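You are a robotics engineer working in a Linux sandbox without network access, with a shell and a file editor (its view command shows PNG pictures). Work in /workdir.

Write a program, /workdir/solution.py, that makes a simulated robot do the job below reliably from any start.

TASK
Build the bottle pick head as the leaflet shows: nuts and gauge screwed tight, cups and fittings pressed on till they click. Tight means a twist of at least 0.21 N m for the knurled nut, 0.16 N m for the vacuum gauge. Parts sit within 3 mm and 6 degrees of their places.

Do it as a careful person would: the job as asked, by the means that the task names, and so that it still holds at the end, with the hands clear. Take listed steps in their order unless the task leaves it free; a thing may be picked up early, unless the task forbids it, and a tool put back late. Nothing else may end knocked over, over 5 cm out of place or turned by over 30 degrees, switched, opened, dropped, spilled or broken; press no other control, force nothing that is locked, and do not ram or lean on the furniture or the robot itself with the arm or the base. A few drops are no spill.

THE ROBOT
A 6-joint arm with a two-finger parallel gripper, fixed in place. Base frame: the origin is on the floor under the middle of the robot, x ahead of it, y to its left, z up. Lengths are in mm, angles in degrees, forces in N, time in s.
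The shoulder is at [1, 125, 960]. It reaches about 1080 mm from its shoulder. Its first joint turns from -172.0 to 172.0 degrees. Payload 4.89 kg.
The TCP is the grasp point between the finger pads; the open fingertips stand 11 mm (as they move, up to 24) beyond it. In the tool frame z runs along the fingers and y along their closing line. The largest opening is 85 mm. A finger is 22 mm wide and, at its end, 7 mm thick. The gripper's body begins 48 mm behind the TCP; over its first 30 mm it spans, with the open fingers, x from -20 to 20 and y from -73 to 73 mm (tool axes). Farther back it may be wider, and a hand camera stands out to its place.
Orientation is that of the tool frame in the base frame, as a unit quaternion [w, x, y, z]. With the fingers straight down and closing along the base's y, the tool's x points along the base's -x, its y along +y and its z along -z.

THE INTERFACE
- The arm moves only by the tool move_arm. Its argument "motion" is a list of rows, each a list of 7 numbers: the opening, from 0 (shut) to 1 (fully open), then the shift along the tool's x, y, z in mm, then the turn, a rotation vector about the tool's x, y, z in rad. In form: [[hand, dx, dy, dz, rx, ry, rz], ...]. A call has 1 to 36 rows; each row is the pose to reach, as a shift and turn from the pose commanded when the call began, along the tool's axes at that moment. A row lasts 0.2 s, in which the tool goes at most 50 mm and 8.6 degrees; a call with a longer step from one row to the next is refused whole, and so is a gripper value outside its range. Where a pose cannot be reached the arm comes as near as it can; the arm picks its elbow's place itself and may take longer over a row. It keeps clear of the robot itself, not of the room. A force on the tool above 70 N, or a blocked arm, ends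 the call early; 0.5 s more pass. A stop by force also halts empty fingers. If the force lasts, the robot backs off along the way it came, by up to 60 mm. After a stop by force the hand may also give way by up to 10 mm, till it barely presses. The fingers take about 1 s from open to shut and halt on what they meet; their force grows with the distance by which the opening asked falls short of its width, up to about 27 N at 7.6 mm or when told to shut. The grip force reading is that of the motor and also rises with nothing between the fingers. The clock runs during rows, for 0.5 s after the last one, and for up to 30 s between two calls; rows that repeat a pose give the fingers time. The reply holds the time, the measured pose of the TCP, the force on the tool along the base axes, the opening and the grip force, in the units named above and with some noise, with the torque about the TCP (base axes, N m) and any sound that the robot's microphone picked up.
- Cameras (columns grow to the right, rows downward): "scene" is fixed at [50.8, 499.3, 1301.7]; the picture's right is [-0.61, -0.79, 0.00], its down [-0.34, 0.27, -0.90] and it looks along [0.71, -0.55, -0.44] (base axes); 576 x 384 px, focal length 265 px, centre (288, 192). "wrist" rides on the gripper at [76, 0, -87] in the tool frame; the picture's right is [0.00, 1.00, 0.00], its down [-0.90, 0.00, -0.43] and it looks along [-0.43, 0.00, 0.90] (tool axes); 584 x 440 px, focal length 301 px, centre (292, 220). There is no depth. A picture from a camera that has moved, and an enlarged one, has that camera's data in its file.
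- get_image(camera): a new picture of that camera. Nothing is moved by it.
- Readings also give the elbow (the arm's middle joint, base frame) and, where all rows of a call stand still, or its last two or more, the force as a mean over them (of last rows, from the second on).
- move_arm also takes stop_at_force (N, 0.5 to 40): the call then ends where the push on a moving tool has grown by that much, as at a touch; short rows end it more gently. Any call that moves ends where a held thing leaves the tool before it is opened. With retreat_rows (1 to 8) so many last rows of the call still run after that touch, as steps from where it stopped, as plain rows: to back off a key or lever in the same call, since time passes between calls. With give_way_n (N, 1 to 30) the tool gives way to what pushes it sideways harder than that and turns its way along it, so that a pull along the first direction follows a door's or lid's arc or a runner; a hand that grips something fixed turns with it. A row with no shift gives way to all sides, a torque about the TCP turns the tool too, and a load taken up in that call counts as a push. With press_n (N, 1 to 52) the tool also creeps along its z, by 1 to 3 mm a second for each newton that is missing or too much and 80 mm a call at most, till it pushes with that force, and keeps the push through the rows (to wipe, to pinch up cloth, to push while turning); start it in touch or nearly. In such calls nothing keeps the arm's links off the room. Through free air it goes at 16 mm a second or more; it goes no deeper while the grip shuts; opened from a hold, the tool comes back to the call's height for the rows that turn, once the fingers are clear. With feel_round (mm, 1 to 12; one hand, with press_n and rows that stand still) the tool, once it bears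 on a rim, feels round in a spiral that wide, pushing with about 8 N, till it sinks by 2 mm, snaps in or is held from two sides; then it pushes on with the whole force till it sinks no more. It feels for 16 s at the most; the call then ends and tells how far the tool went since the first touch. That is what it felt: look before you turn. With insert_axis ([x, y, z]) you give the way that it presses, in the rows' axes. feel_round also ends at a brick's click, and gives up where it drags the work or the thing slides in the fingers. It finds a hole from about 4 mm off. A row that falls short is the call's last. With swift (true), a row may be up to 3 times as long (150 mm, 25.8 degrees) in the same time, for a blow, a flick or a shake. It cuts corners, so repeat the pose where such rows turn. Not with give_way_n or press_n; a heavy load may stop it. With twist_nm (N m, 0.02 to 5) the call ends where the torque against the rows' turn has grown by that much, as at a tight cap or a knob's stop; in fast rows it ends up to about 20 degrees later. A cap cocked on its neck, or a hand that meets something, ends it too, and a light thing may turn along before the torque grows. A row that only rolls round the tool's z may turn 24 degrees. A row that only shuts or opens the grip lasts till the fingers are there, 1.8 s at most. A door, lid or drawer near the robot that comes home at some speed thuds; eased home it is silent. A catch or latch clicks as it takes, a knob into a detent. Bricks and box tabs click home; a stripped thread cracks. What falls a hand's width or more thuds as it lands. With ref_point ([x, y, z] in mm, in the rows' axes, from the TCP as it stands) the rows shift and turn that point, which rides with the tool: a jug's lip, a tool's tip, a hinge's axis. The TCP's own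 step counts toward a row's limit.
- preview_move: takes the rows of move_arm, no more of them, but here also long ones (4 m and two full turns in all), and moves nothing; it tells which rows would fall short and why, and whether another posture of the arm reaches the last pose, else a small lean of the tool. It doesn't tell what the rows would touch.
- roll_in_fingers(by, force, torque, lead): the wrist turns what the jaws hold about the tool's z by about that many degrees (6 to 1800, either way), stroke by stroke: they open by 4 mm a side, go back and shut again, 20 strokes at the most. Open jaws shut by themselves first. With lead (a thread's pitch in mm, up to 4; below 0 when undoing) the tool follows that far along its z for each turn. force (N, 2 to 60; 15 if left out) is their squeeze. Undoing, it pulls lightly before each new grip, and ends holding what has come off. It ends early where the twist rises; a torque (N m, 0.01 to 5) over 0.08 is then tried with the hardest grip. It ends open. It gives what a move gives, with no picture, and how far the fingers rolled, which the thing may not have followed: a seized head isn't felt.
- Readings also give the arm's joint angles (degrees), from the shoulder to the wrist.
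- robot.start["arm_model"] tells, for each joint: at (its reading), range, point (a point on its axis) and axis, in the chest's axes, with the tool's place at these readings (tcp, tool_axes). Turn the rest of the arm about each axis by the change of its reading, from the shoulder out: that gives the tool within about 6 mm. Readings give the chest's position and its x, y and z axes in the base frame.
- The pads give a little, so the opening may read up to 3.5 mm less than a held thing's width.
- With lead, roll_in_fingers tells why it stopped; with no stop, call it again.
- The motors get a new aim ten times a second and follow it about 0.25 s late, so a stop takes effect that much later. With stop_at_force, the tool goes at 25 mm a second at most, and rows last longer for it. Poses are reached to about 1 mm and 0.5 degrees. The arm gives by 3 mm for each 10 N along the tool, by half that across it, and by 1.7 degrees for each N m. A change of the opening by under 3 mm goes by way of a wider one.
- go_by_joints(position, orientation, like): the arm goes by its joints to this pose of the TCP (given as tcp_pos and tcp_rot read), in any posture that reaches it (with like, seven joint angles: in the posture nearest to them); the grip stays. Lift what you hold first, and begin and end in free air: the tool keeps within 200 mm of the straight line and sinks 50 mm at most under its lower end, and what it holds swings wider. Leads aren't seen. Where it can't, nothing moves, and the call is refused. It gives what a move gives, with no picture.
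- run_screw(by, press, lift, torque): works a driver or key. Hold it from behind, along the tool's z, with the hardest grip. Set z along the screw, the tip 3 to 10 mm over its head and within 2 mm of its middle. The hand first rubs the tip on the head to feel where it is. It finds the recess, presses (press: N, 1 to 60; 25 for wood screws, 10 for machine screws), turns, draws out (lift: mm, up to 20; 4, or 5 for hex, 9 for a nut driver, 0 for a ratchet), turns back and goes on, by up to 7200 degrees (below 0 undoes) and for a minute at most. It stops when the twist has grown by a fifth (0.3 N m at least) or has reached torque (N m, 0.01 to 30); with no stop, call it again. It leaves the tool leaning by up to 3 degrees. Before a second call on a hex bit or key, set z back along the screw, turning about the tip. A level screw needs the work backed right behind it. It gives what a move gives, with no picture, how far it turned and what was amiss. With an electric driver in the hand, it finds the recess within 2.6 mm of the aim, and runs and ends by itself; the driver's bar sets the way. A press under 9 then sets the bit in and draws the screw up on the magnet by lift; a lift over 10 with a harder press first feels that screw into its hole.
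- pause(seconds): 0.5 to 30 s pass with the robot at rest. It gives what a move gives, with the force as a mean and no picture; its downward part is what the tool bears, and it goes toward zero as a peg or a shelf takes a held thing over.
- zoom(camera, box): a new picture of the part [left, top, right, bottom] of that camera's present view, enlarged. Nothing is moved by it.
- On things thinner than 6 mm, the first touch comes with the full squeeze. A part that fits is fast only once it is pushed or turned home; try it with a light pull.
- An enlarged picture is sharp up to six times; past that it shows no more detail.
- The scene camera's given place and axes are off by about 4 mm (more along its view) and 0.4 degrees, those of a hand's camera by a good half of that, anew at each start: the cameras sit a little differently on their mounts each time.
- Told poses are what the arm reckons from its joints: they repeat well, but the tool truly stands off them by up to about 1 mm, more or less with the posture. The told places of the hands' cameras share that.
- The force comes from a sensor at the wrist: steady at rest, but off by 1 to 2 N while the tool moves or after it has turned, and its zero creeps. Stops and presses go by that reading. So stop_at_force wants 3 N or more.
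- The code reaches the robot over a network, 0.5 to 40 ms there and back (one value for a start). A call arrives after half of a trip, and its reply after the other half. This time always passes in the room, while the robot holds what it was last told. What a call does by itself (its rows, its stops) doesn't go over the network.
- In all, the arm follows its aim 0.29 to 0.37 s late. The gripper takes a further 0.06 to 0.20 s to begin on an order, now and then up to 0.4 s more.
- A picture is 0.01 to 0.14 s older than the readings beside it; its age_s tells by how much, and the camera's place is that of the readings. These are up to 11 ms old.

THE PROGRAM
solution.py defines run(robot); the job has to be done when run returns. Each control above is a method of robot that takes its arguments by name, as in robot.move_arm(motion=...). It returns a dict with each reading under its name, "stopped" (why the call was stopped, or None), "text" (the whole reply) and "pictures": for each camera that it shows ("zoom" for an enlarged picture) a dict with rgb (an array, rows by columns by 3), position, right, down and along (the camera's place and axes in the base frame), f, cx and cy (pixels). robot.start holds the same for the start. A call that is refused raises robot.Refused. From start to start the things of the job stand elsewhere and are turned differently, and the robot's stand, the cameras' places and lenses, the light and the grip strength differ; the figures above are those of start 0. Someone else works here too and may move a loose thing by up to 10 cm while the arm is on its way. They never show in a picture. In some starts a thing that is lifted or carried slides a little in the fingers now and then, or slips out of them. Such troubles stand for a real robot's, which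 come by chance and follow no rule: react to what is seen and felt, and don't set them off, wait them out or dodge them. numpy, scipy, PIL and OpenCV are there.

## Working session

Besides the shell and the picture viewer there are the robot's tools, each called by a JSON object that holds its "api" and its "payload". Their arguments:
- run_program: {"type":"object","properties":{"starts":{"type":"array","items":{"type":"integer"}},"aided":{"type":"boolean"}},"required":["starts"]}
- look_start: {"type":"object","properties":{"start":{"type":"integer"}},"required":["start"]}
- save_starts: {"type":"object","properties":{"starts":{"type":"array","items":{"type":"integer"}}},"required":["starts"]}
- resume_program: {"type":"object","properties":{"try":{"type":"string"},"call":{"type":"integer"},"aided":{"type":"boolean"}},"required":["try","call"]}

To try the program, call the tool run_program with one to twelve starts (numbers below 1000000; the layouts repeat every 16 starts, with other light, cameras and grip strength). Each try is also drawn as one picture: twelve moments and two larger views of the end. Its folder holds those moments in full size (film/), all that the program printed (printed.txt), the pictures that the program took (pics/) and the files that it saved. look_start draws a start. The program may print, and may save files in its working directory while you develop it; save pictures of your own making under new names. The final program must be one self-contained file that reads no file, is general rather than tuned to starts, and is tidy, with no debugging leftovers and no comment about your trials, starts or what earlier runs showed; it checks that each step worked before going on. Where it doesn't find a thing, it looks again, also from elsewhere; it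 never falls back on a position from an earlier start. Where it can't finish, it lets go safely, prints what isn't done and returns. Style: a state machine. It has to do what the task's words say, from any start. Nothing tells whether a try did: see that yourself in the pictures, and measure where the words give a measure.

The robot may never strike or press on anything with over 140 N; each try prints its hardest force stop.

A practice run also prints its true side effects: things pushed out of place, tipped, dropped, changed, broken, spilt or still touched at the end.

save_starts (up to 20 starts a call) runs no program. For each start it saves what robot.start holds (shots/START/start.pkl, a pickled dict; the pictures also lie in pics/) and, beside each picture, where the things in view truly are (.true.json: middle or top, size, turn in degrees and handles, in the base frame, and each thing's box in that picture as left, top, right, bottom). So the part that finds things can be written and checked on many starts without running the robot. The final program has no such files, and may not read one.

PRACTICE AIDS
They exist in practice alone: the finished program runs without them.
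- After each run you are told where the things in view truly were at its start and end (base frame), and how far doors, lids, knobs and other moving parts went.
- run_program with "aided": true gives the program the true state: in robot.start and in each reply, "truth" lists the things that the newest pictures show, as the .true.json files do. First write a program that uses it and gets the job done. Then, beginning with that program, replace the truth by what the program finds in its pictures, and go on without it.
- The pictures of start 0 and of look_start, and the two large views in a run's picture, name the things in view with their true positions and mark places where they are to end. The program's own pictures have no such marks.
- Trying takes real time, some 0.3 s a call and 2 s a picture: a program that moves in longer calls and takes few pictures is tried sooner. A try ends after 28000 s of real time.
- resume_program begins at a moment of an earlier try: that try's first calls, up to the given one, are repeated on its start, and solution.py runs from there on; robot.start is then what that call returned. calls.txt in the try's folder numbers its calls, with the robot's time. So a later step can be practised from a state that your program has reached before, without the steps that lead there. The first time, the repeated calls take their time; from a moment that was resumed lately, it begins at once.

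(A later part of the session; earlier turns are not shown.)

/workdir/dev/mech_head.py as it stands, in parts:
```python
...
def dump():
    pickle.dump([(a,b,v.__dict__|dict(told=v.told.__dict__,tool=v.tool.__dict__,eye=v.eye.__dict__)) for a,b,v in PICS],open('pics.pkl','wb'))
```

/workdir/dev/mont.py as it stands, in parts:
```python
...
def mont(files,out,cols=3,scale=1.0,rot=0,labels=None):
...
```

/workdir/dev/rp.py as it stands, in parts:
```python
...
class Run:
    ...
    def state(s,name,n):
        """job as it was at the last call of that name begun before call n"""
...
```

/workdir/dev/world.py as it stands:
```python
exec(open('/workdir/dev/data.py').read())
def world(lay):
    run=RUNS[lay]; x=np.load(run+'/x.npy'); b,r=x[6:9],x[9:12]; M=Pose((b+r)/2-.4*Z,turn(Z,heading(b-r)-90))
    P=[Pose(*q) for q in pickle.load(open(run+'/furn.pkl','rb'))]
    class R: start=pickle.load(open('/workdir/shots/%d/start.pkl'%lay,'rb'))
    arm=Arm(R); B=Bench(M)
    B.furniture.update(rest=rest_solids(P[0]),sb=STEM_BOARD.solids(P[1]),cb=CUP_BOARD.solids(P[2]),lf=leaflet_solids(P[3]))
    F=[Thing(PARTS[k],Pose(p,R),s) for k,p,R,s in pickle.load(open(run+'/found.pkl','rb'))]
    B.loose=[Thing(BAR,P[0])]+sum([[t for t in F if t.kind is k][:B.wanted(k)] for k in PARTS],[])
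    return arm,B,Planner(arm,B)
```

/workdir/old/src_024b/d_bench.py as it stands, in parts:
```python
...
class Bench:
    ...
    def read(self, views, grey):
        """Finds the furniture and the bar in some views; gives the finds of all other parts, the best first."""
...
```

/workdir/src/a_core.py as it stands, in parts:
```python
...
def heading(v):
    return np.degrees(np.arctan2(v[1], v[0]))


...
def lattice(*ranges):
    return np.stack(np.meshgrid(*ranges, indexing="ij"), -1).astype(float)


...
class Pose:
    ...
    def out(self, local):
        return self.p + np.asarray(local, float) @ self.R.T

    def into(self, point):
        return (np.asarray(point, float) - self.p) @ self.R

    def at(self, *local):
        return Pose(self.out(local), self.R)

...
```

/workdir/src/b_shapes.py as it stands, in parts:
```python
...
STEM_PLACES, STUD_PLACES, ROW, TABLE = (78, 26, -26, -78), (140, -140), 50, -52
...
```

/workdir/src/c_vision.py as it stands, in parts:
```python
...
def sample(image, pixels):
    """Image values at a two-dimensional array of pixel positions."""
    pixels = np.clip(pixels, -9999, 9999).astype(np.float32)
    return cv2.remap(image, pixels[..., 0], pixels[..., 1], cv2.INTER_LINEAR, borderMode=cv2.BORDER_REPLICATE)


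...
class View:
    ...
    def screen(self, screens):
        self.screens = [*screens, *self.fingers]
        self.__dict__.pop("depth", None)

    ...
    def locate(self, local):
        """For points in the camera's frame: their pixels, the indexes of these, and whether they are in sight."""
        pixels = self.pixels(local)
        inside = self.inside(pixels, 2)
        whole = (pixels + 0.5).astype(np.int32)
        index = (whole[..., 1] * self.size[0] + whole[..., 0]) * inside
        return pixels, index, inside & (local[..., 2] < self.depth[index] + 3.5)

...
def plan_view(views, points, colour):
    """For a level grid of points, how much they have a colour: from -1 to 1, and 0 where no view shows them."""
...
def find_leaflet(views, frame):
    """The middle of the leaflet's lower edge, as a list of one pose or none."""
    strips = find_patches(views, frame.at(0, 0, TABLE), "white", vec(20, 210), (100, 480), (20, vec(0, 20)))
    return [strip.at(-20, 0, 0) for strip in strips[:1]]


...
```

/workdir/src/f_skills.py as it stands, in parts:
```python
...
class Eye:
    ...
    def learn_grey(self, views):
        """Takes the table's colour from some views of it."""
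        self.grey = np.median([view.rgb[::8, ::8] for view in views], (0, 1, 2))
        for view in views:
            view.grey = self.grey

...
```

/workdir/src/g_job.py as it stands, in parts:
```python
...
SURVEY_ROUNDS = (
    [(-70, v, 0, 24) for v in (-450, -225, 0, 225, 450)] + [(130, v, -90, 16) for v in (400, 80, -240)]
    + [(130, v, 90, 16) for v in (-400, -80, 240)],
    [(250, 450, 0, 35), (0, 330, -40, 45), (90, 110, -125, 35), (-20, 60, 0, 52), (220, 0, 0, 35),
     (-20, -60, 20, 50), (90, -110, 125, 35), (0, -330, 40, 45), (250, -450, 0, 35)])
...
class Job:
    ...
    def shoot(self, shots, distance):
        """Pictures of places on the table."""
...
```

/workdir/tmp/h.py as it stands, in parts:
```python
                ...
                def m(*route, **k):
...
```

```bash
cd /workdir && cat src/g_job.py; cat dev/tail.py dev/hook_drop.py dev/rp.py build.sh
```

```text
# ----------------------------------------------------------------- the job

# Bearings at which the manifold is looked for.
BEARINGS = (15, 55, -30, -70, 90, 35, -10, -50, 75)
# Views that calibrate the camera: ring, yaw, slope, distance and angle off the fingers' line.
RING_VIEWS = ((0, 0, 20, 330, 20), (1, 0, 20, 330, 20), (1, 0, 8, 190, 30), (1, 110, 28, 190, 28), (1, 0, 28, 190, 28),
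              (0, 0, 0, 190, 0), (0, 0, 48, 210, 32), (0, -110, 28, 190, 28))
# Views of the bench: u, v, yaw and slope.  The second round is for things that the first one missed.
SURVEY_ROUNDS = (
    [(-70, v, 0, 24) for v in (-450, -225, 0, 225, 450)] + [(130, v, -90, 16) for v in (400, 80, -240)]
    + [(130, v, 90, 16) for v in (-400, -80, 240)],
    [(250, 450, 0, 35), (0, 330, -40, 45), (90, 110, -125, 35), (-20, 60, 0, 52), (220, 0, 0, 35),
     (-20, -60, 20, 50), (90, -110, 125, 35), (0, -330, 40, 45), (250, -450, 0, 35)])
# The same for a search round a place.
SEARCH_VIEWS = ((0, 20, -115, 30), (-20, 0, -35, 30), (-20, 0, 35, 30), (0, -20, 115, 30))
MOST_TRIES = 13


class State(enum.Enum):
    FIND = enum.auto()
    CALIBRATE = enum.auto()
    SURVEY = enum.auto()
    SEARCH = enum.auto()
    CHOOSE = enum.auto()
    LOOK = enum.auto()
    PLAN = enum.auto()
    SHOVE = enum.auto()
    PICK = enum.auto()
    PUT = enum.auto()
    CHECK = enum.auto()
    TIGHTEN = enum.auto()
    RECOVER = enum.auto()
    REVIEW = enum.auto()
    FINISH = enum.auto()


class Job:
    """The state machine: each state is the method of its name, which returns the next state."""

    def __init__(self, robot):
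        self.robot, self.arm = robot, Arm(robot)
        self.eye = Eye(robot, self.arm)
        self.rings = self.bench = self.hand = self.planner = None
        self.seat = None    # the seat that is next to be filled
        self.thing = None   # the part that is being dealt with
        self.stance = None  # from where it is taken
        self.goal = None    # the seat to which it goes, on the manifold or on the table
        self.aside = False  # whether it is only moved out of the way
        self.scene = None   # the place where that part was last known to be
        self.troubles = 0

    def run(self):
        state = State.FIND
        while state:
            try:
                state = getattr(self, state.name.lower())()
            except (Trouble, self.robot.Refused) as trouble:
                print(f"{state.name.lower()}: {trouble}")
                self.troubles += 1
                self.scene = self.arm.pose.p if state is State.PUT else self.scene
                state = None if state is State.FINISH else State.RECOVER if self.troubles < 40 else State.FINISH
        self.report()

    def find(self):
        """Sweeps the camera over the room in front till it sees the manifold's two rings."""
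        arm, height = self.arm, self.arm.base[2] - 168
        arm.opening = FULL_OPENING
        arm.move(arm.aim.shifted(max(height + 310 - arm.aim.p[2], 0) * Z), settle=0)
        for bearing in BEARINGS:
            centre = level(arm.base) + 640 * direction(bearing) + height * Z
            arm.move(*arm.sweep(vantage(centre, bearing, 24, 480, 12), 38))
            self.rings = find_rings(self.eye.overview(), centre)
            if self.rings is not None:
                return State.CALIBRATE
        return State.FINISH

    def calibrate(self):
        """Looks at the rings from several sides, to learn where the manifold is and how the camera sits."""
        arm, eye, sightings, offsets = self.arm, self.eye, [], []
        self.set_up_bench()
        for ring, yaw, slope, distance, off in RING_VIEWS:
            bearing = heading(self.rings[ring] - arm.base) - 10
            self.hand.look_from(vantage(self.rings[ring], bearing + yaw, slope, distance, off), floor=110)
            for which in (0, 1) if distance > 300 else (ring,):
                view = eye.close_up(self.rings[which], 65)
                pixel = ring_pixel(view, self.rings[which], red=bool(which))
                offsets.append(view.tool.p - arm.pose.p)
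                sightings += [(view, which, pixel)] * (pixel is not None)
            eye.mount, self.rings = adjust(sightings, self.rings)
        if len(sightings) < len(RING_VIEWS) or abs(norm(self.rings[0] - self.rings[1]) - PORT_SPACING) > 1.5:
            raise Trouble("the manifold's rings were not seen well")
        arm.rebase(np.mean(offsets, 0))
        self.set_up_bench()
        return State.SURVEY

    def set_up_bench(self):
        blue, red = self.rings
        self.bench = Bench(Pose((blue + red) / 2 - RING_HEIGHT * Z, turn(Z, heading(blue - red) - 90)))
        self.hand = Hand(self.robot, self.arm, self.eye, self.bench)
        self.planner, self.scene = self.hand.planner, self.bench.frame.p

    def shoot(self, shots, distance):
        """Pictures of places on the table."""
        frame, views = self.bench.frame, []
        for u, v, yaw, slope in shots:
            target = frame.out([u, v, TABLE])
            pose = vantage(target, heading(frame.R[:, 0]) + yaw, slope, distance, 12)
            self.hand.look_from(self.planner.within_reach(pose, target), floor=distance / 3)
            views += self.eye.overview()
        return views

    def survey(self):
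        """Looks over the whole bench and finds everything on it anew."""
        bench, views = self.bench, []
        bench.loose = []
        for shots in SURVEY_ROUNDS:
            views += self.shoot(shots, 440)
            self.eye.learn_grey(views)
            bench.furnish(views)
            self.confirm(bench.finds(views, bench.frame.p, 620))
            if bench.complete:
                break
        return State.CHOOSE

    def search(self):
        """Looks for a part that has gone astray round the place where it was last."""
        bench, (u, v, _) = self.bench, self.bench.frame.into(self.scene)
        views = self.shoot([(u + du, v + dv, yaw, slope) for du, dv, yaw, slope in SEARCH_VIEWS], 360)
        self.confirm(bench.finds(views, self.scene, 170))
        return State.CHOOSE if bench.complete else State.SURVEY

    def confirm(self, finds):
        """Takes the best finds of each kind as the loose parts, after a close look at the doubtful ones."""
        bench = self.bench
        for thing in finds:
            if bench.missing(thing.kind) > 0:
                thing = thing if thing.score > SURELY_SEEN - 0.08 else self.hand.examine(thing)
                bench.loose += distinct([thing] if thing else [], bench.loose + bench.fitted)

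    def choose(self):
        """Picks the next seat and a part for it."""
        self.seat = next((seat for seat in self.bench.seats if not seat.done), None)
        if not self.seat or self.seat.tries >= MOST_TRIES:
            return State.FINISH
        self.seat.tries += 1
        if self.seat.filled:
            return State.CHECK
        parts = [thing for thing in self.bench.loose if thing.kind is self.seat.kind]
        if not parts:
            self.seat.tries += 3
            return State.SURVEY
        self.thing, self.aside = min(parts, key=lambda thing: norm(thing.pose.p - self.arm.aim.p)), False
        return State.LOOK

    def look(self):
        """Makes sure of the part's pose just before it is taken."""
        thing = self.thing
        self.scene, self.thing = thing.pose.p, self.hand.examine(thing)
        self.bench.loose.remove(thing)
        if not self.thing:
            raise Trouble(f"the {thing.kind.name} is no longer where it was")
        self.bench.loose.append(self.thing)
        return State.PLAN

    def plan(self):
        """Decides whether the part goes to its seat, or to a free place first, or another one must make way."""
        thing, others = self.thing, [other for other in self.bench.loose if other is not self.thing]
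        plan = self.planner.errand(thing, None if self.aside else self.seat)
        if plan:
            in_way = riders(thing, others)
        else:
            others = [other for other in others if other.kind is not BAR]
            plan = self.planner.errand(thing, None if self.aside else self.seat, others)
            if not plan:
                return State.SHOVE
            in_way = [other for other in others if self.planner.touches(plan[0], other)]
        for other in in_way:
            if not self.aside and self.planner.errand(other, None):
                self.thing, self.aside = other, True
                return State.LOOK
        self.stance, self.goal = plan
        return State.PICK

    def shove(self):
        """Pushes a part that lies in a tight place out of it."""
        shove = self.planner.shove(self.thing)
        if not shove:
            raise Trouble(f"the fingers cannot get at the {self.thing.kind.name}")
        self.scene = self.thing.pose.p + shove.shift
        self.hand.shove(self.thing, shove)
        return State.SEARCH

    def pick(self):
        self.hand.pick(self.thing, self.stance)
        return State.PUT

    def put(self):
        self.set_down(self.goal)
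        return State.CHECK if self.goal is self.seat else State.CHOOSE

    def set_down(self, seat):
        stance = self.hand.put(seat)
        if seat is self.seat:
            seat.filled = True
        else:
            self.bench.loose.append(Thing(seat.kind, stance.pose @ stance.hold.pose))
            self.planner.failed += [stance.pose] * bool(seat.part.tilt > 1)
        self.hand.let_go(stance.opening, stance.hold.reach)

    def inspect(self, seat):
        """Looks whether a part sits on a seat; one that is there but does not sit right counts as loose."""
        self.thing = self.hand.examine(seat.part, seated=True)
        seat.filled = bool(self.thing and seat.holds(self.thing))
        if self.thing and not seat.filled:
            self.bench.loose.append(self.thing)

    def check(self):
        self.scene = self.seat.pose.p
        self.inspect(self.seat)
        if not self.seat.filled:
            raise Trouble(f"the {self.seat.kind.name} did not stay on its seat")
        return State.CHOOSE if self.seat.done else State.TIGHTEN

    def tighten(self):
        """Screws the part down, and looks whether it has reached the end of its thread."""
        seat = self.seat
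        twisted = self.hand.tighten(seat, self.thing)
        home = Thing(seat.kind, seat.pose.shifted(-seat.thread[0] * Z))
        part = self.hand.examine(home, seated=True)
        seat.tight = bool(twisted and part and norm(part.pose.p - home.pose.p) < 2)
        return State.CHOOSE

    def recover(self):
        """Gets the hand free and empty after a trouble."""
        if not self.hand or self.eye.grey is None:
            return State.FIND
        self.free_hand()
        return State.REVIEW if self.seat else State.SURVEY

    def review(self):
        """Looks whether a lost part has fallen onto a seat, or a spring off one."""
        bench = self.bench
        for seat in bench.seats:
            if not seat.filled and bench.missing(seat.kind) > 0 and seat.within(35, self.scene):
                self.inspect(seat)
        for seat in bench.exposed_springs():
            if seat.within(110, self.scene) or seat.within(5, self.seat.pose.p):
                self.inspect(seat)
        if not bench.complete:
            return State.SEARCH
        return State.CHOOSE if self.seat.tries % 4 else State.SURVEY

    def free_hand(self):
        arm, hand = self.arm, self.hand
        if hand.hold:
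            try:
                return hand.unload()
            finally:
                self.scene = arm.pose.p
        if arm.opening < arm.width - 2:
            arm.grip(min(arm.width + 8, FULL_OPENING))
        arm.move(arm.drawn_in(arm.aim.at(0, 0, -45)), step=5, stop_at_force=15)

    def finish(self):
        """Leaves the hand empty and well above the work."""
        if self.hand:
            self.free_hand()
            above = self.bench.frame.out([-90, 0, 260])
            self.hand.travel(Pose(above, tool_axes(heading(above - self.arm.base))), floor=150)

    def report(self):
        left = [seat.kind.name for seat in self.bench.seats if not seat.done] if self.bench else ["no manifold found"]
        print("Not done: " + ", ".join(left) if left else "The pick head is built.")


def run(robot):
    Job(robot).run()


# ---- development logging
import pickle, time, traceback, os
np.set_printoptions(suppress=True, linewidth=220, precision=1)
_LOG = open('log.txt', 'w'); _REC = []; _J = []; _SN = []
def _say(*a): print('%5.0f' % _J[0].arm.reply['t'], '#%d' % len(_REC), *a, file=_LOG, flush=True)
def _t(t):
    if not t: return 'None'
    return '%s %s tilt %.0f s%.2f' % (t.kind.name.split()[-1], _J[0].bench.frame.into(t.pose.p), t.tilt, t.score)
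class _Robot:
    def __init__(self, robot):
        self._r, self.start, self.Refused = robot, robot.start, robot.Refused
    def __getattr__(self, name):
        def call(**kw):
            try: r = getattr(self._r, name)(**kw)
            except self.Refused as e:
                _REC.append((name, kw, str(e))); raise
            d = dict(r); d['pictures'] = {k: {a: b for a, b in p.items() if a != 'rgb'} for k, p in (r.get('pictures') or {}).items()}
            _REC.append((name, kw, d))
            if _J and (r.get('stopped') or r.get('heard')):
                _say('      >', name[:4], *['%s=%s' % (k[:5], v) for k, v in kw.items() if k not in ('motion', 'insert_axis')], '|', str(r.get('stopped')).replace('stopped in ', '').replace('the force on the tool changed by as much', 'touch#').split('#')[0][:90], '|', r.get('heard') or '', 'F', r.get('wrist_force'), 'w', r.get('grip_width'), r.get('the tool went since the first touch', ''), r.get('fingers rolled', ''))
            return r
        return call
import io, types
class _P(pickle.Pickler):
    names = {id(v): k for k, v in list(globals().items()) if isinstance(v, (Turned, Plate)) or (isinstance(v, type) and v.__module__ == __name__)}
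    def persistent_id(self, o):
        if isinstance(o, _Robot): return 'ROBOT'
        if isinstance(o, np.ndarray) and o.size > 200: return 'BIG'
        return self.names.get(id(o))
def _snap(name, a, k):
    b = io.BytesIO(); _P(b).dump((_J[0], a, k)); _SN.append((name, len(_REC), b.getvalue()))
def _save():
    pickle.dump(({k: v for k, v in _J[0].robot.start.items() if k != 'pictures'}, _REC, _SN), open('rec.pkl', 'wb'))
def _wrap(cls, name, show):
    f = getattr(cls, name)
    def g(self, *a, **k):
        t0 = time.process_time(); cls is Bench or _snap(cls.__name__ + '.' + name, a, k)
        try: r = f(self, *a, **k)
        except Trouble as e:
            if cls is Job: _say('TROUBLE', name, e)
            raise
        s = show(self, r, *a)
        if s: _say(s, '(%.0fs)' % (time.process_time() - t0) if time.process_time() - t0 > 4 else '')
        return r
    setattr(cls, name, g)
_refit, _fits = refit, []
def refit(*a, **k):
    r = _refit(*a, **k); _fits.append(r); del _fits[:-8]; return r
def _hold(self, r):
    return '   hold slid=%s %s slant %.1f | still s%.2f' % (r, self.hold.pose.p, self.hold.slant, _fits[-1].score)
_wrap(Hand, 'examine', lambda s, r, t, *a: '   examine ' + _t(t) + ' -> ' + (('%s tilt %.0f s%.2f' % ((r.pose.p - t.pose.p) @ s.bench.frame.R, r.tilt, r.score)) if r else 'None'))
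_wrap(Hand, 'see_hold', _hold)
_wrap(Hand, 'lower', lambda s, r, seat, st, sp: '   lower %s off %s lean %.0f' % (r, (s.arm.pose.p - st.pose.p) @ s.bench.frame.R, angle(st.pose.axis, -Z)))
_wrap(Job, 'calibrate', lambda s, r: 'cal %s rings %s bias %s' % (s.eye.mount.round(2).tolist(), s.rings.ravel(), s.arm.bias))
_wrap(Job, 'survey', lambda s, r: 'survey ' + '; '.join(_t(t) for t in s.bench.loose) + ' MISSING %s' % {q.kind.name for q in s.bench.seats if s.bench.missing(q.kind) > 0})
_wrap(Job, 'plan', lambda s, r: 'PLAN ' + _t(s.thing) + (' first' if r is State.LOOK else ' shove' if r is State.SHOVE else ' cost %.1f lean %.0f hold %s slant %.0f open %d -> %s' % (s.stance.cost, angle(s.stance.pose.axis, -Z), s.stance.hold.pose.p, s.stance.hold.slant, s.stance.opening, 'SEAT' if s.goal is s.seat else _t(s.goal.part))))
_wrap(Planner, 'shove', lambda s, r, t: '   SHOVE ' + ('%s lean %.0f cost %.1f' % (r.shift @ s.bench.frame.R, angle(r.pose.axis, -Z), r.cost) if r else 'None'))
_wrap(Bench, 'finds', lambda s, r, v, c, reach: reach < 300 and 'SEARCH %s: ' % s.frame.into(c).round() + '; '.join(map(_t, r)))
for _n in ('search', 'review', 'shove', 'find', 'choose', 'look', 'pick', 'put', 'check', 'recover', 'finish'): _wrap(Job, _n, lambda s, r: None)
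_wrap(Job, 'tighten', lambda s, r: '   tight %s' % s.seat.tight)
def run(robot):
    robot = _Robot(robot); job = Job(robot); _J.append(job); t0 = time.time()
    try:
        if '_hook' in globals(): _hook(job)
        job.run()
        if job.bench:
            M = job.bench.frame
            for v in (80, -80):
                job.hand.look_from(vantage(M.out([30, v, 30]), heading(M.R[:, 0]), 50, 330, 15)); job.eye.close_up(M.out([30, v, 35]), 170)
    except Exception:
        _say('CRASH', traceback.format_exc()); raise
    finally:
        print('cpu %.0f wall %.0f' % (time.process_time(), time.time() - t0))
        _save()
def _hook(job):
    rng = np.random.default_rng(int(abs(job.robot.start['tcp_pos'][0]) * 10 + abs(job.robot.start['tcp_pos'][2]) * 1e5)); done = []
    travel, move = Hand.travel, Hand.move
    def t(self, goal, floor=45):
        if self.hold and done.count(id(job.seat)) < _NDROP.get(self.hold.kind, 1) and norm(goal.p - self.arm.aim.p) > 60 and job.goal is job.seat:
            done.append(id(job.seat))
            if rng.uniform() < _PDROP.get(self.hold.kind, _PDROP[0]):
                def m(*route, **k):
                    del self.move
                    arm = self.arm; qs = [q for a, b in zip((arm.aim,) + route, route) for q in a.steps_to(b, k['step'])] + [route[-1]] * 3
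                    n = rng.integers(0, len(qs) - 2) if rng.uniform() < 0.5 else max(len(qs) - 3 - rng.integers(0, 12), 0); a = max(n - 8, 0)
                    if a: arm.follow(qs[:a] + [qs[a - 1]] * 2); self.check_grip()
                    _say('FORCED DROP', self.hold.kind.name, self.bench.frame.into(qs[n].out(self.hold.pose.p)))
                    w = (arm.width + 9) / 85
                    arm.take(job.robot.move_arm(motion=np.array([[w * (i >= n - a), *arm.aim.into(q.p), *arm.aim.rotvec_to(q)] for i, q in enumerate(qs[a:n + 4])]).tolist()))
                    arm.opening = w * 85; self.hold = None; raise Trouble('forced')
                self.move = m
        return travel(self, goal, floor)
    Hand.travel = t
    choose = Job.choose
    def c(self):
        r = choose(self)
        return State.FINISH if self.seat and self.seat.kind is _STOP else r
    Job.choose = c
    survey = Job.survey
    def sv(self):
        r = survey(self)
        return r if self.bench.complete else State.FINISH
    Job.survey = sv
# replay helpers: R=Run('021_start67'); R.pic(call)
exec(open('/workdir/dev/lib2.py').read())
class Run:
    def __init__(s,name):
        s.dir=sorted(glob.glob('/workdir/runs/*_start%s'%name))[-1] if not os.path.exists(str(name)) else name
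        d=pickle.load(open(s.dir+'/rec.pkl','rb')); s.start,s.rec=d[:2]; s.snaps=d[2] if len(d)>2 else []
        fs=sorted(glob.glob(s.dir+'/pics/*zoom.png'),key=lambda f:int(os.path.basename(f).split('_')[0]))
        zs=[i+1 for i,r in enumerate(s.rec) if r[0]=='zoom' and not isinstance(r[2],str)]
        s.files=dict(zip(zs,fs)); assert len(zs)==len(fs),(len(zs),len(fs))
    def pic(s,n):
        n=max(k for k in s.files if k<=n)
        d=dict(s.rec[n-1][2]['pictures']['zoom']); d['rgb']=np.array(Image.open(s.files[n]).convert('RGB')); return d
    def show(s,ns,cols=3,scale=0.75,gam=0.7):
        mont([(255*(s.pic(n)['rgb']/255.)**gam).astype(np.uint8) for n in ns],'/workdir/tmp/m.png',cols,scale,labels=[str(n) for n in ns])
    def state(s,name,n):
        """job as it was at the last call of that name begun before call n"""
        import io
        nm,at,b=[x for x in s.snaps if x[0].endswith(name) and x[1]<=n][-1]
        run=s
        class Mock:
            start=s.start; i=at
            class Refused(Exception): pass
            def __getattr__(m,f):
                def call(**kw):
                    while run.rec[m.i][0]!=f: m.i+=1
                    m.i+=1; r=dict(run.rec[m.i-1][2])
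                    if f=='zoom': r['pictures']={'zoom':run.pic(m.i)}
                    return r
                return call
        mock=Mock(); BIG=object()
        class U(pickle.Unpickler):
            def persistent_load(u,k): return mock if k=='ROBOT' else BIG if k=='BIG' else globals()[k]
        job,a,k=U(io.BytesIO(b)).load(); seen=set()
        def clean(o):
            if id(o) in seen or o is mock or isinstance(o,(Turned,Plate,type)): return
            seen.add(id(o))
            if isinstance(o,(list,tuple)): [clean(x) for x in o]
            elif isinstance(o,dict):
                for q in list(o):
                    if o[q] is BIG: del o[q]
                    else: clean(o[q])
            elif hasattr(o,'__dict__'): clean(o.__dict__)
        if job.bench and not hasattr(job.bench,'stem_holes'): job.bench.stem_holes=[q.at(0,0,-36.5) for q in job.bench.stem_places]
        if job.bench and not hasattr(job.bench,'refuted'): job.bench.refuted=[]
        clean((job,a,k)); s.views=[]; z=job.eye.zoom
        def zoom(*q): s.views.append(z(*q)); return s.views[-1]
        job.eye.zoom=zoom
        return job,a,k
    def calls(s,a,b,text=False):
        for n in range(a,b+1):
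            f,kw,r=s.rec[n-1]
            if isinstance(r,str): print(n,f,'REFUSED',r); continue
            if 'tcp_pos' not in r: continue
            m=np.array(kw.get('motion',[[0]*7])); w,x,y,z=r['tcp_rot']
            print(n,f[:4],len(m),m[-1].round(2).tolist(),{k:v for k,v in kw.items() if k not in('motion','insert_axis')} or '','t',r['t'],r['tcp_pos'],'F',r['wrist_force'],'w',r['grip_width'],'q',np.delete(r['joint angles'],2).round().astype(int).tolist(),(r['stopped'] or '')[:70])
            if text: print('     ',[l for l in r['text'].split('\n') if ':' not in l[:18]])
def truth_at(R,n,name):
    for m in range(n,0,-1):
        r=R.rec[m-1][2]
        if not isinstance(r,str):
            for t in r.get('truth') or []:
                if name in str(t.get('name',t.get('kind',''))): yield m,t
def true_things(R,a,b,name):
    out=[]
    for m in range(b,a,-1):
        r=R.rec[m-1][2]
        for t in (not isinstance(r,str) and r.get('truth')) or []:
            if name in t['name'] and all(norm(vec(*t['centre'])-o['centre'])>25 for o in out): out.append(t)
    return out
def search_views(R,n):
    job,a,k=R.state('search',n); job.hand.look_from=lambda *a,**k:0; B=job.bench
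    views=job.shoot([(0,0,0,30)]*4,360)
    for v in views: v.screen(B.solids())
    return job,views
def true_fit(kind,t,views,tol=.6):
    ax=[turn(Z,y)@turn(Y,t['tilt']) for y in range(0,360,5)]
    f=Fit(kind,views,[t['centre']]*len(ax),ax); f.refine(np.geomspace(1.5,tol,5),(.7,.7,.7,2,2,4)); return f.things(tol)[0]
def true_fit(kind,t,views,tol=.6):
    ax=[turn(Z,y)@turn(Y,t['tilt']) for y in np.arange(0,360,1.)]*5; ps=np.repeat(t['centre']+np.vstack([0*Z,circle(4)*1.2]),360,0)
    f=Fit(kind,views,ps,ax); f.keep_best(150,1.0,1,999); f.refine(np.geomspace(.8,tol,5),(.7,.7,.7,1,1,1)); return f.things(tol)[0]
STEMCASES=[(97,253,(182,61,-43),90),(100,569,(153,223,-43),90),(102,218,(207,6,-43),90),(102,404,(154,269,-43),90),(103,333,(223,-17,-43),95),(103,582,(142,-84,-43),90),(104,335,(138,50,-43),90),(104,532,(144,239,-43),90),(104,728,(155,155,-43),90),(104,1015,(164,143,-43),90),(105,220,(169,12,-44),90),(105,686,(101,66,-44),90),(111,473,(140,185,-43),90),(98,373,(90,213,-2),5),(111,313,(50,348,-2),10)]
def examine_near(R,at,p):
    for nm,n,_ in R.snaps:
        if nm=='Hand.examine' and at<n<at+400:
            job,a,k=R.state('Hand.examine',n)
            if a[0].kind is STEM and norm(a[0].pose.p-p)<12: return n
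def close_views(R,n):
    job,a,k=R.state('Hand.examine',n); sc=job.bench.solids([a[0]]); nxt=min(m for _,m,_ in R.snaps if m>n)
    return job,a,[View(R.pic(m),job.eye.mount,job.eye.grey,job.arm.width,sc,240) for m in R.files if n<m<=nxt]
STEMYAW=[-93,-72,-145,-40,-92,-76,-166,-46,-75,105,-124,-99,-84,140,-39]
def stem_case(i):
    s,at,p,tilt=STEMCASES[i]; R=Run(s); job,views=search_views(R,at)
    return R,at,job,views,Thing(STEM,Pose(job.bench.frame.out(p),turn(Z,STEMYAW[i])@turn(Y,tilt)))
#!/bin/bash
# build.sh [dev [hookfile]]
cd /workdir; cat src/*.py > solution.py
if [ "$1" = dev ]; then cat dev/tail.py $2 >> solution.py; fi
python -c "import ast;ast.parse(open('solution.py').read())"; wc -l solution.py
```

```bash
cd /workdir && cat dev/lib2.py; cat tmp/t23.py; cat tmp/t22.py; cat tmp/t29.py; cat lg tb sm
```

```text
exec(open('/workdir/dev/lib.py').read())
import json,time
def rawpics(run):
    out=[]
    for f in sorted(glob.glob(run+'/pics/*zoom.png'),key=lambda f:int(os.path.basename(f).split('_')[0])):
        d=json.load(open(f[:-3]+'json')); d['rgb']=np.array(Image.open(f).convert('RGB')); out.append(d)
    return out
def draw(v,things,k=1,gam=0.7,label=True):
    im=cv2.resize((255*(v.rgb/255.)**gam).astype(np.uint8),None,fx=k,fy=k,interpolation=cv2.INTER_CUBIC)
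    for t in things:
        f=Fit(t.kind,[v],[t.pose.p],[t.pose.R])
        for view,which,outline,n,off,far,seen,st in f.matches(1):
            px=v.pixels(outline[0,0]+v.eye.into(t.pose.p))
            for p,fa,s in zip(px,far[0],seen[0]):
                cv2.circle(im,tuple(((p+.5)*k-.5).round().astype(int).tolist()),1 if v.scale(t.pose.p)*k>2.5 else 0,(0,0,255) if not s else (0,255,0) if fa<max(0.4,0.8/v.scale(t.pose.p)) else (255,0,255),-1)
            if label: cv2.putText(im,'%s %.2f'%(t.kind.name.split()[-1][:3],t.score),tuple((px.max(0)*k).astype(int).tolist()),0,0.4,(255,255,0),1)
    return im
exec(open('/workdir/dev/rp.py').read())
import resource
rss=lambda: resource.getrusage(0).ru_maxrss//1024
R=Run(int(sys.argv[1])); job,a,k=R.state('survey',int(sys.argv[2])); print('before',rss()); t0=time.process_time()
job.hand.look_from=lambda *a,**k:0
def conf(finds):
    print('; '.join('%s %s %.0f s%.2f'%(t.kind.name.split()[-1],job.bench.frame.into(t.pose.p).round().astype(int),t.tilt,t.score) for t in job.bench.loose+finds)); print('peak',rss(),'cpu',time.process_time()-t0); sys.exit()
job.confirm=conf; job.survey()
exec(open('/workdir/dev/world.py').read())
def case(seed):
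    rng=np.random.default_rng(seed); lay=sorted(RUNS)[seed%14]; arm,B,P=world(lay)
    i=rng.integers(len(B.seats)); seat=B.seats[i]; k=seat.kind
    for s in B.seats[:i+1]:
        t=next(t for t in B.loose if t.kind is s.kind); B.loose.remove(t)
        if s is not seat: s.filled=True; s.tight=bool(s.thread)
    board=Pose(*pickle.load(open(RUNS[lay]+'/furn.pkl','rb'))[1]); B.stem_holes=[Seat(STEM, board.at(u, v, 40.5), 14, 5) for u, v, _ in STEM_BOARD.holes]
    S=Solids(B.solids()); flat=Solids(s for s in B.solids() if not s.round)
    while True:
        p=t.pose.p+rng.uniform()*(seat.pose.p-t.pose.p)+rng.normal(0,25,3)
        R=turn(Z,rng.normal(0,8))@t.pose.R if k is BAR else turn(Z,rng.uniform(0,360))@turn(Y,rng.choice([84,96]) if k is STEM else rng.choice([r for r in k.rests if r]))
        zs=np.arange(900,730,-.5); g=flat.gap(level(p)+zs[:,None]*Z); p[2]=zs[np.argmax(g<0.01)]+0.3-(k.skin@R[2]).min()
        q=Thing(k,Pose(p,R))
        if S.gap(q.skin).min()>-0.3 and B.frame.into(p)[0]>-200: break
    if rng.uniform()<0.5 and k is not BAR and p[2]<765:
        d=unit(np.cross(R[:,2],Z)+1e-6*X)*rng.choice([-1,1])
        for _ in range(70):
            n=Thing(k,q.pose.shifted(d))
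            if S.gap(n.skin).min()<-0.3 or B.frame.into(n.pose.p)[0]<-195: break
            q=n
    B.loose.append(q); return arm,B,P,seat,q
if __name__=='__main__':
  for seed in map(int,sys.argv[1:]):
    arm,B,P,seat,t=case(seed); out='%d %s %s tilt %.0f ax %.0f:'%(seed,t.kind.name,B.frame.into(t.pose.p).round(),t.tilt,heading(t.pose.axis@B.frame.R)); t0=time.time()
    for _ in range(5):
        pl=P.errand(t,seat)
        if not pl:
            pl=P.errand(t,seat,[o for o in B.loose if o is not t and o.kind is not BAR]); out+=' (clear)'
        if not pl:
            t1=time.time(); sh=P.shove(t)
            if sh:
                out+=' SHOVE%s/%.0f/%.0f(%.0fs)'%((sh.shift@B.frame.R).round()[:2],angle(sh.pose.axis,-Z),sh.cost,time.time()-t1); B.loose.remove(t); t=Thing(t.kind,t.pose.shifted(sh.shift)); B.loose.append(t); continue
        if not pl: out+=' FAIL'; break
        out+=' %s/%.0f/%.0f'%('SEAT' if pl[1] is seat else '%.0f'%pl[1].part.tilt,angle(pl[0].pose.axis,-Z),pl[0].cost)
        if pl[1] is seat: break
        B.loose.remove(t); st=P.setting(pl[0].hold,pl[1]); t=Thing(t.kind,st.pose@st.hold.pose); B.loose.append(t)
    else: out+=' LOOP'
    print(out,'%.0fs'%(time.time()-t0),flush=True)
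exec(open('/workdir/dev/rp.py').read())
R=Run(int(sys.argv[1])); job,a,k=R.state('examine',int(sys.argv[2])); job.hand.look_from=lambda *a,**k:0
_fp=find_parts; F=[]
def find_parts(*a): r=_fp(*a); F[:]=r; return r
r=job.hand.examine(*a,**k); fr=job.bench.frame
print([(fr.into(t.pose.p).round(1).tolist(),round(t.tilt),round(t.score,2)) for t in F[:4]], r and (r.tilt,r.score))
mont([draw(v,[r] if r else F[:1]) for v in R.views],'/workdir/tmp/m.png',3,0.7)
#!/bin/bash
# lg start from to [width]
d=$(ls -d /workdir/runs/*_start$1 | tail -1)
awk -v a=${2:-0} -v b=${3:-99999} '{n=substr($2,2)+0} n>=a&&n<=b' $d/log.txt | cut -c7- | sed -E 's/ +/ /g; s/\[ /[/g; s/ \]/]/g' | cut -c1-${4:-170}
#!/bin/bash
# tb start [before] [max troubles]: context of troubles
./lg $1 0 99999 ${4:-175} | grep -B${2:-3} -m${3:-4} TROUBLE
#!/bin/bash
# sm starts: summary up to the second survey
for s in "$@"; do echo "== $s"; ./lg $s 0 9999 4000 | grep -E "FORCED|SEARCH|SHOVE|survey|CRASH" | sed -E 's/survey.*MISSING/survey MISSING/; s/\.[0-9]( |\])/\1/g; s/FORCED DROP [a-z]+/DROP/; s/\.( |\])/\1/g; s/;.*//' | tail -n +2 | awk '{print} /survey MISSING \{/{n++} n>=1{exit}' | cut -c1-100; done
```

```bash
cd /workdir && grep -n "cup" runs/029_start142/log.txt | cut -c1-220 | head -60
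```

```text
4:  117 #64 survey bar [-129.8    9.2  -35.8] tilt 1 s0.73; sleeve [149.8 107.2 -37.5] tilt 1 s0.75; nut [-73.1 181.  -45. ] tilt 1 s0.75; spring [-188.    54.3  -39.7] tilt 2 s0.68; sleeve [ -2.3 317.4 -38. ] tilt 1 s0.
96: 1146 #394    examine cup [ 169.5 -248.8  -19. ] tilt 2 s0.56 -> [-0.6 -0.4 -0.5] tilt 0 s0.71 
97: 1146 #394 PLAN cup [ 169.  -249.2  -19.5] tilt 0 s0.71 cost 1.5 lean 0 hold [ 0.  0. 20.] slant 0 open 46 -> SEAT 
98: 1162 #400 FORCED DROP suction cup [97.6 86.8 79.5]
100: 1178 #408    examine cup [50.  78.  75.8] tilt 0 s0.00 -> None 
101: 1201 #421 SEARCH [ 51.  78. 126.]: cup [201.6  25.8 -37.8] tilt 56 s0.56 
102: 1210 #425    examine cup [201.6  25.8 -37.8] tilt 56 s0.56 -> [ 0.1 -0.3  0.3] tilt 57 s0.61 
103: 1210 #425 PLAN cup [201.7  25.5 -37.5] tilt 57 s0.61 cost 3.9 lean 27 hold [ 3.3  0.  22.1] slant 30 open 46 -> SEAT 
106: 1225 #433    examine cup [201.7  25.5 -37.5] tilt 57 s0.61 -> [-0.1 -0.1  0.1] tilt 57 s0.61 
107: 1225 #433 PLAN cup [201.6  25.5 -37.4] tilt 57 s0.61 cost 4.2 lean 27 hold [-3.3  0.  22.1] slant 30 open 46 -> SEAT 
110: 1241 #441    examine cup [201.6  25.5 -37.4] tilt 57 s0.61 -> [-0. -0. -0.] tilt 58 s0.69 
111: 1241 #441 PLAN cup [201.6  25.5 -37.5] tilt 58 s0.69 cost 10.0 lean 28 hold [ 3.3  0.  22.1] slant 30 open 46 -> SEAT 
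114: 1296 #479 survey cup [ -55.3 -466.2  -36.9] tilt 1 s0.68; fitting [-70.5  -6.7 -34. ] tilt 1 s0.64; cup [-147.1 -322.9  -37. ] tilt 1 s0.64; cup [ -40.7 -326.6  -37. ] tilt 1 s0.63; cup [201.3  25.7 -37.7] tilt 58 s
115: 1320 #483    examine cup [201.3  25.7 -37.7] tilt 58 s0.54 -> [ 0.5 -0.1  0.1] tilt 57 s0.57 
116: 1320 #483 PLAN cup [201.8  25.6 -37.6] tilt 57 s0.57 cost 10.2 lean 26 hold [ 7.7  0.  25.6] slant 45 open 46 -> SEAT 
120: 1354 #498    examine cup [50.  78.  75.8] tilt 0 s0.00 -> [0.2 0.3 0.1] tilt 0 s0.74 
121: 1362 #502    examine cup [ -40.7 -326.6  -37. ] tilt 1 s0.63 -> [ 0.2  0.1 -0.2] tilt 0 s0.73 
122: 1362 #502 PLAN cup [ -40.5 -326.5  -37.2] tilt 0 s0.73 cost 1.6 lean 0 hold [ 0.  0. 20.] slant 0 open 46 -> SEAT 
126: 1397 #519    examine cup [50.  26.  75.8] tilt 0 s0.00 -> [0.1 0.3 0.9] tilt 0 s0.71 
127: 1406 #523    examine cup [-147.1 -322.9  -37. ] tilt 1 s0.64 -> [-0.1 -0.3  0.2] tilt 0 s0.73 
128: 1406 #523 PLAN cup [-147.2 -323.2  -36.8] tilt 0 s0.73 cost 1.6 lean 0 hold [ 0.  0. 20.] slant 0 open 46 -> SEAT 
132: 1442 #539    examine cup [ 50.  -26.   75.8] tilt 0 s0.00 -> [ 0.1 -0.3  0. ] tilt 0 s0.69 
133: 1451 #543    examine cup [ -55.3 -466.2  -36.9] tilt 1 s0.68 -> [ 0.   0.  -0.2] tilt 0 s0.73 
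134: 1451 #543 PLAN cup [ -55.3 -466.1  -37.1] tilt 0 s0.73 cost 1.6 lean 0 hold [ 0.  0. 20.] slant 0 open 46 -> SEAT 
138: 1486 #559    examine cup [ 50.  -78.   75.8] tilt 0 s0.00 -> [-0.3 -0.3  0.5] tilt 0 s0.70 
```

```bash
cd /workdir && cat > tmp/t60.py <<'E'
exec(open('/workdir/dev/rp.py').read())
ims=[];labs=[]
for arg in sys.argv[1:]:
    s,n=(arg.split(':')+['60'])[:2]
    R=Run(int(s)); job,a,k=R.state('survey',int(n)); job.hand.look_from=lambda *a,**k:0; B=job.bench
    views=job.shoot(SURVEY_ROUNDS[0],440); job.eye.learn_grey(views)
    for v in views: v.screen([B.table,*B.furniture['manifold'][:2]])
    foot=find_leaflet(views,B.frame)
    us,vs=np.arange(600,100,-2.),np.arange(500,-500,-2.)
    pts=B.frame.out(lattice(us,vs,[TABLE])[:,:,0]); tot=np.zeros(pts.shape); c=np.zeros(pts.shape[:2]+(1,))
    for v in views:
        px,_,seen=v.locate(v.eye.into(pts)); tot+=seen[...,None]*sample(v.rgb,px); c+=seen[...,None]
    im=(tot/(c+1e-3)).astype(np.uint8)
    for f in foot:
        e=B.frame.into(f.out([[0,-210,0],[0,210,0]])); print(s,B.frame.into(f.p).round(),round(heading(f.R[:,0]@B.frame.R),1))
        cv2.line(im,*[(int((500-p[1])/2),int((600-p[0])/2)) for p in e],(255,0,0),1)
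    ims.append(im);labs.append(arg)
mont(ims,'/workdir/tmp/m.png',3,1,labels=labs)
E
python tmp/t60.py 142 142:470 128 140 130 131 132 133 135
```

```text
142 [ 293. -103.  -52.] 10.5
142 [ 263. -150.  -52.] 9.0
128 [263.   8. -52.] -4.5
140 [272. -15. -52.] 7.5
130 [254. -96. -52.] -9.0
131 [231.  -9. -52.] -18.0
132 [269. 102. -52.] -7.5
133 [276.  -9. -52.] -18.0
135 [254.  98. -52.] 1.5
```

View /workdir/tmp/m.png

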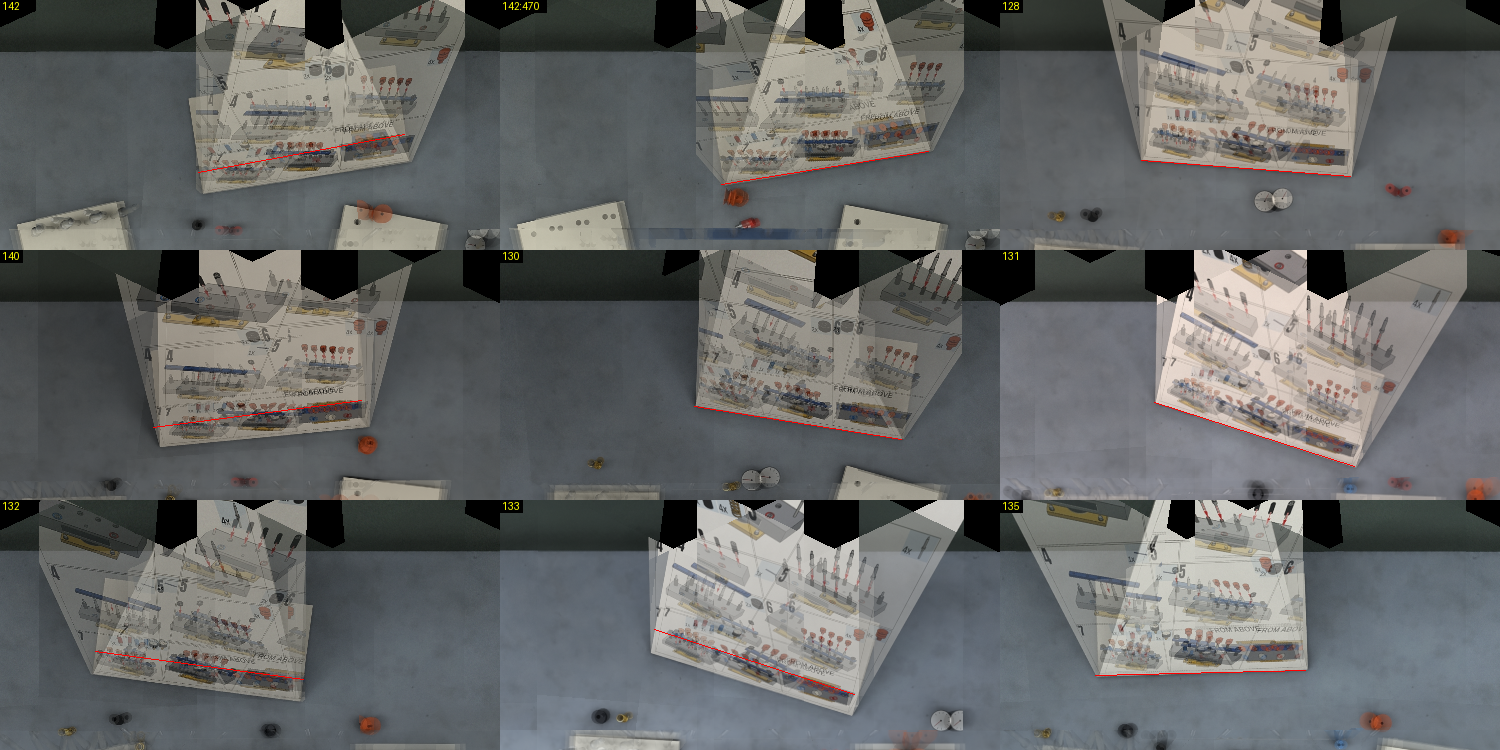

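```bash
cd /workdir && ls runs | awk -F_ '{print $1}' | uniq -c | tail -12; cat > tmp/t61.py <<'E'
exec(open('/workdir/dev/rp.py').read())
# cache the survey views of many runs as plan views for the leaflet
out={}
for d in sorted(glob.glob('runs/02[4569]_start*')):
    try:
        R=Run(d); job,a,k=R.state('survey',60); job.hand.look_from=lambda *a,**k:0; B=job.bench
        views=job.shoot(SURVEY_ROUNDS[0],440); job.eye.learn_grey(views)
    except Exception as e: print(d,repr(e)[:80]); continue
    for v in views: v.screen([B.table,*B.furniture['manifold'][:2]])
    pts=B.frame.at(0,0,TABLE).out(lattice(np.arange(100,480,3), np.arange(-600, 600, 3), [0])[:, :, 0])
    out[d]=plan_view(views,pts,'white')
pickle.dump(out,open('tmp/leaf.pkl','wb'))
mont([np.dstack([(127*(p[::-1,::-1]+1)).astype(np.uint8)]*3) for p in out.values()],'tmp/m.png',4,1,labels=[d[-8:] for d in out])
E
python tmp/t61.py
```

```text
      1 018
      2 019
     12 020
      1 021
      4 022
     12 023
      8 024
      8 025
      8 026
      8 027
      1 028
      8 029
```

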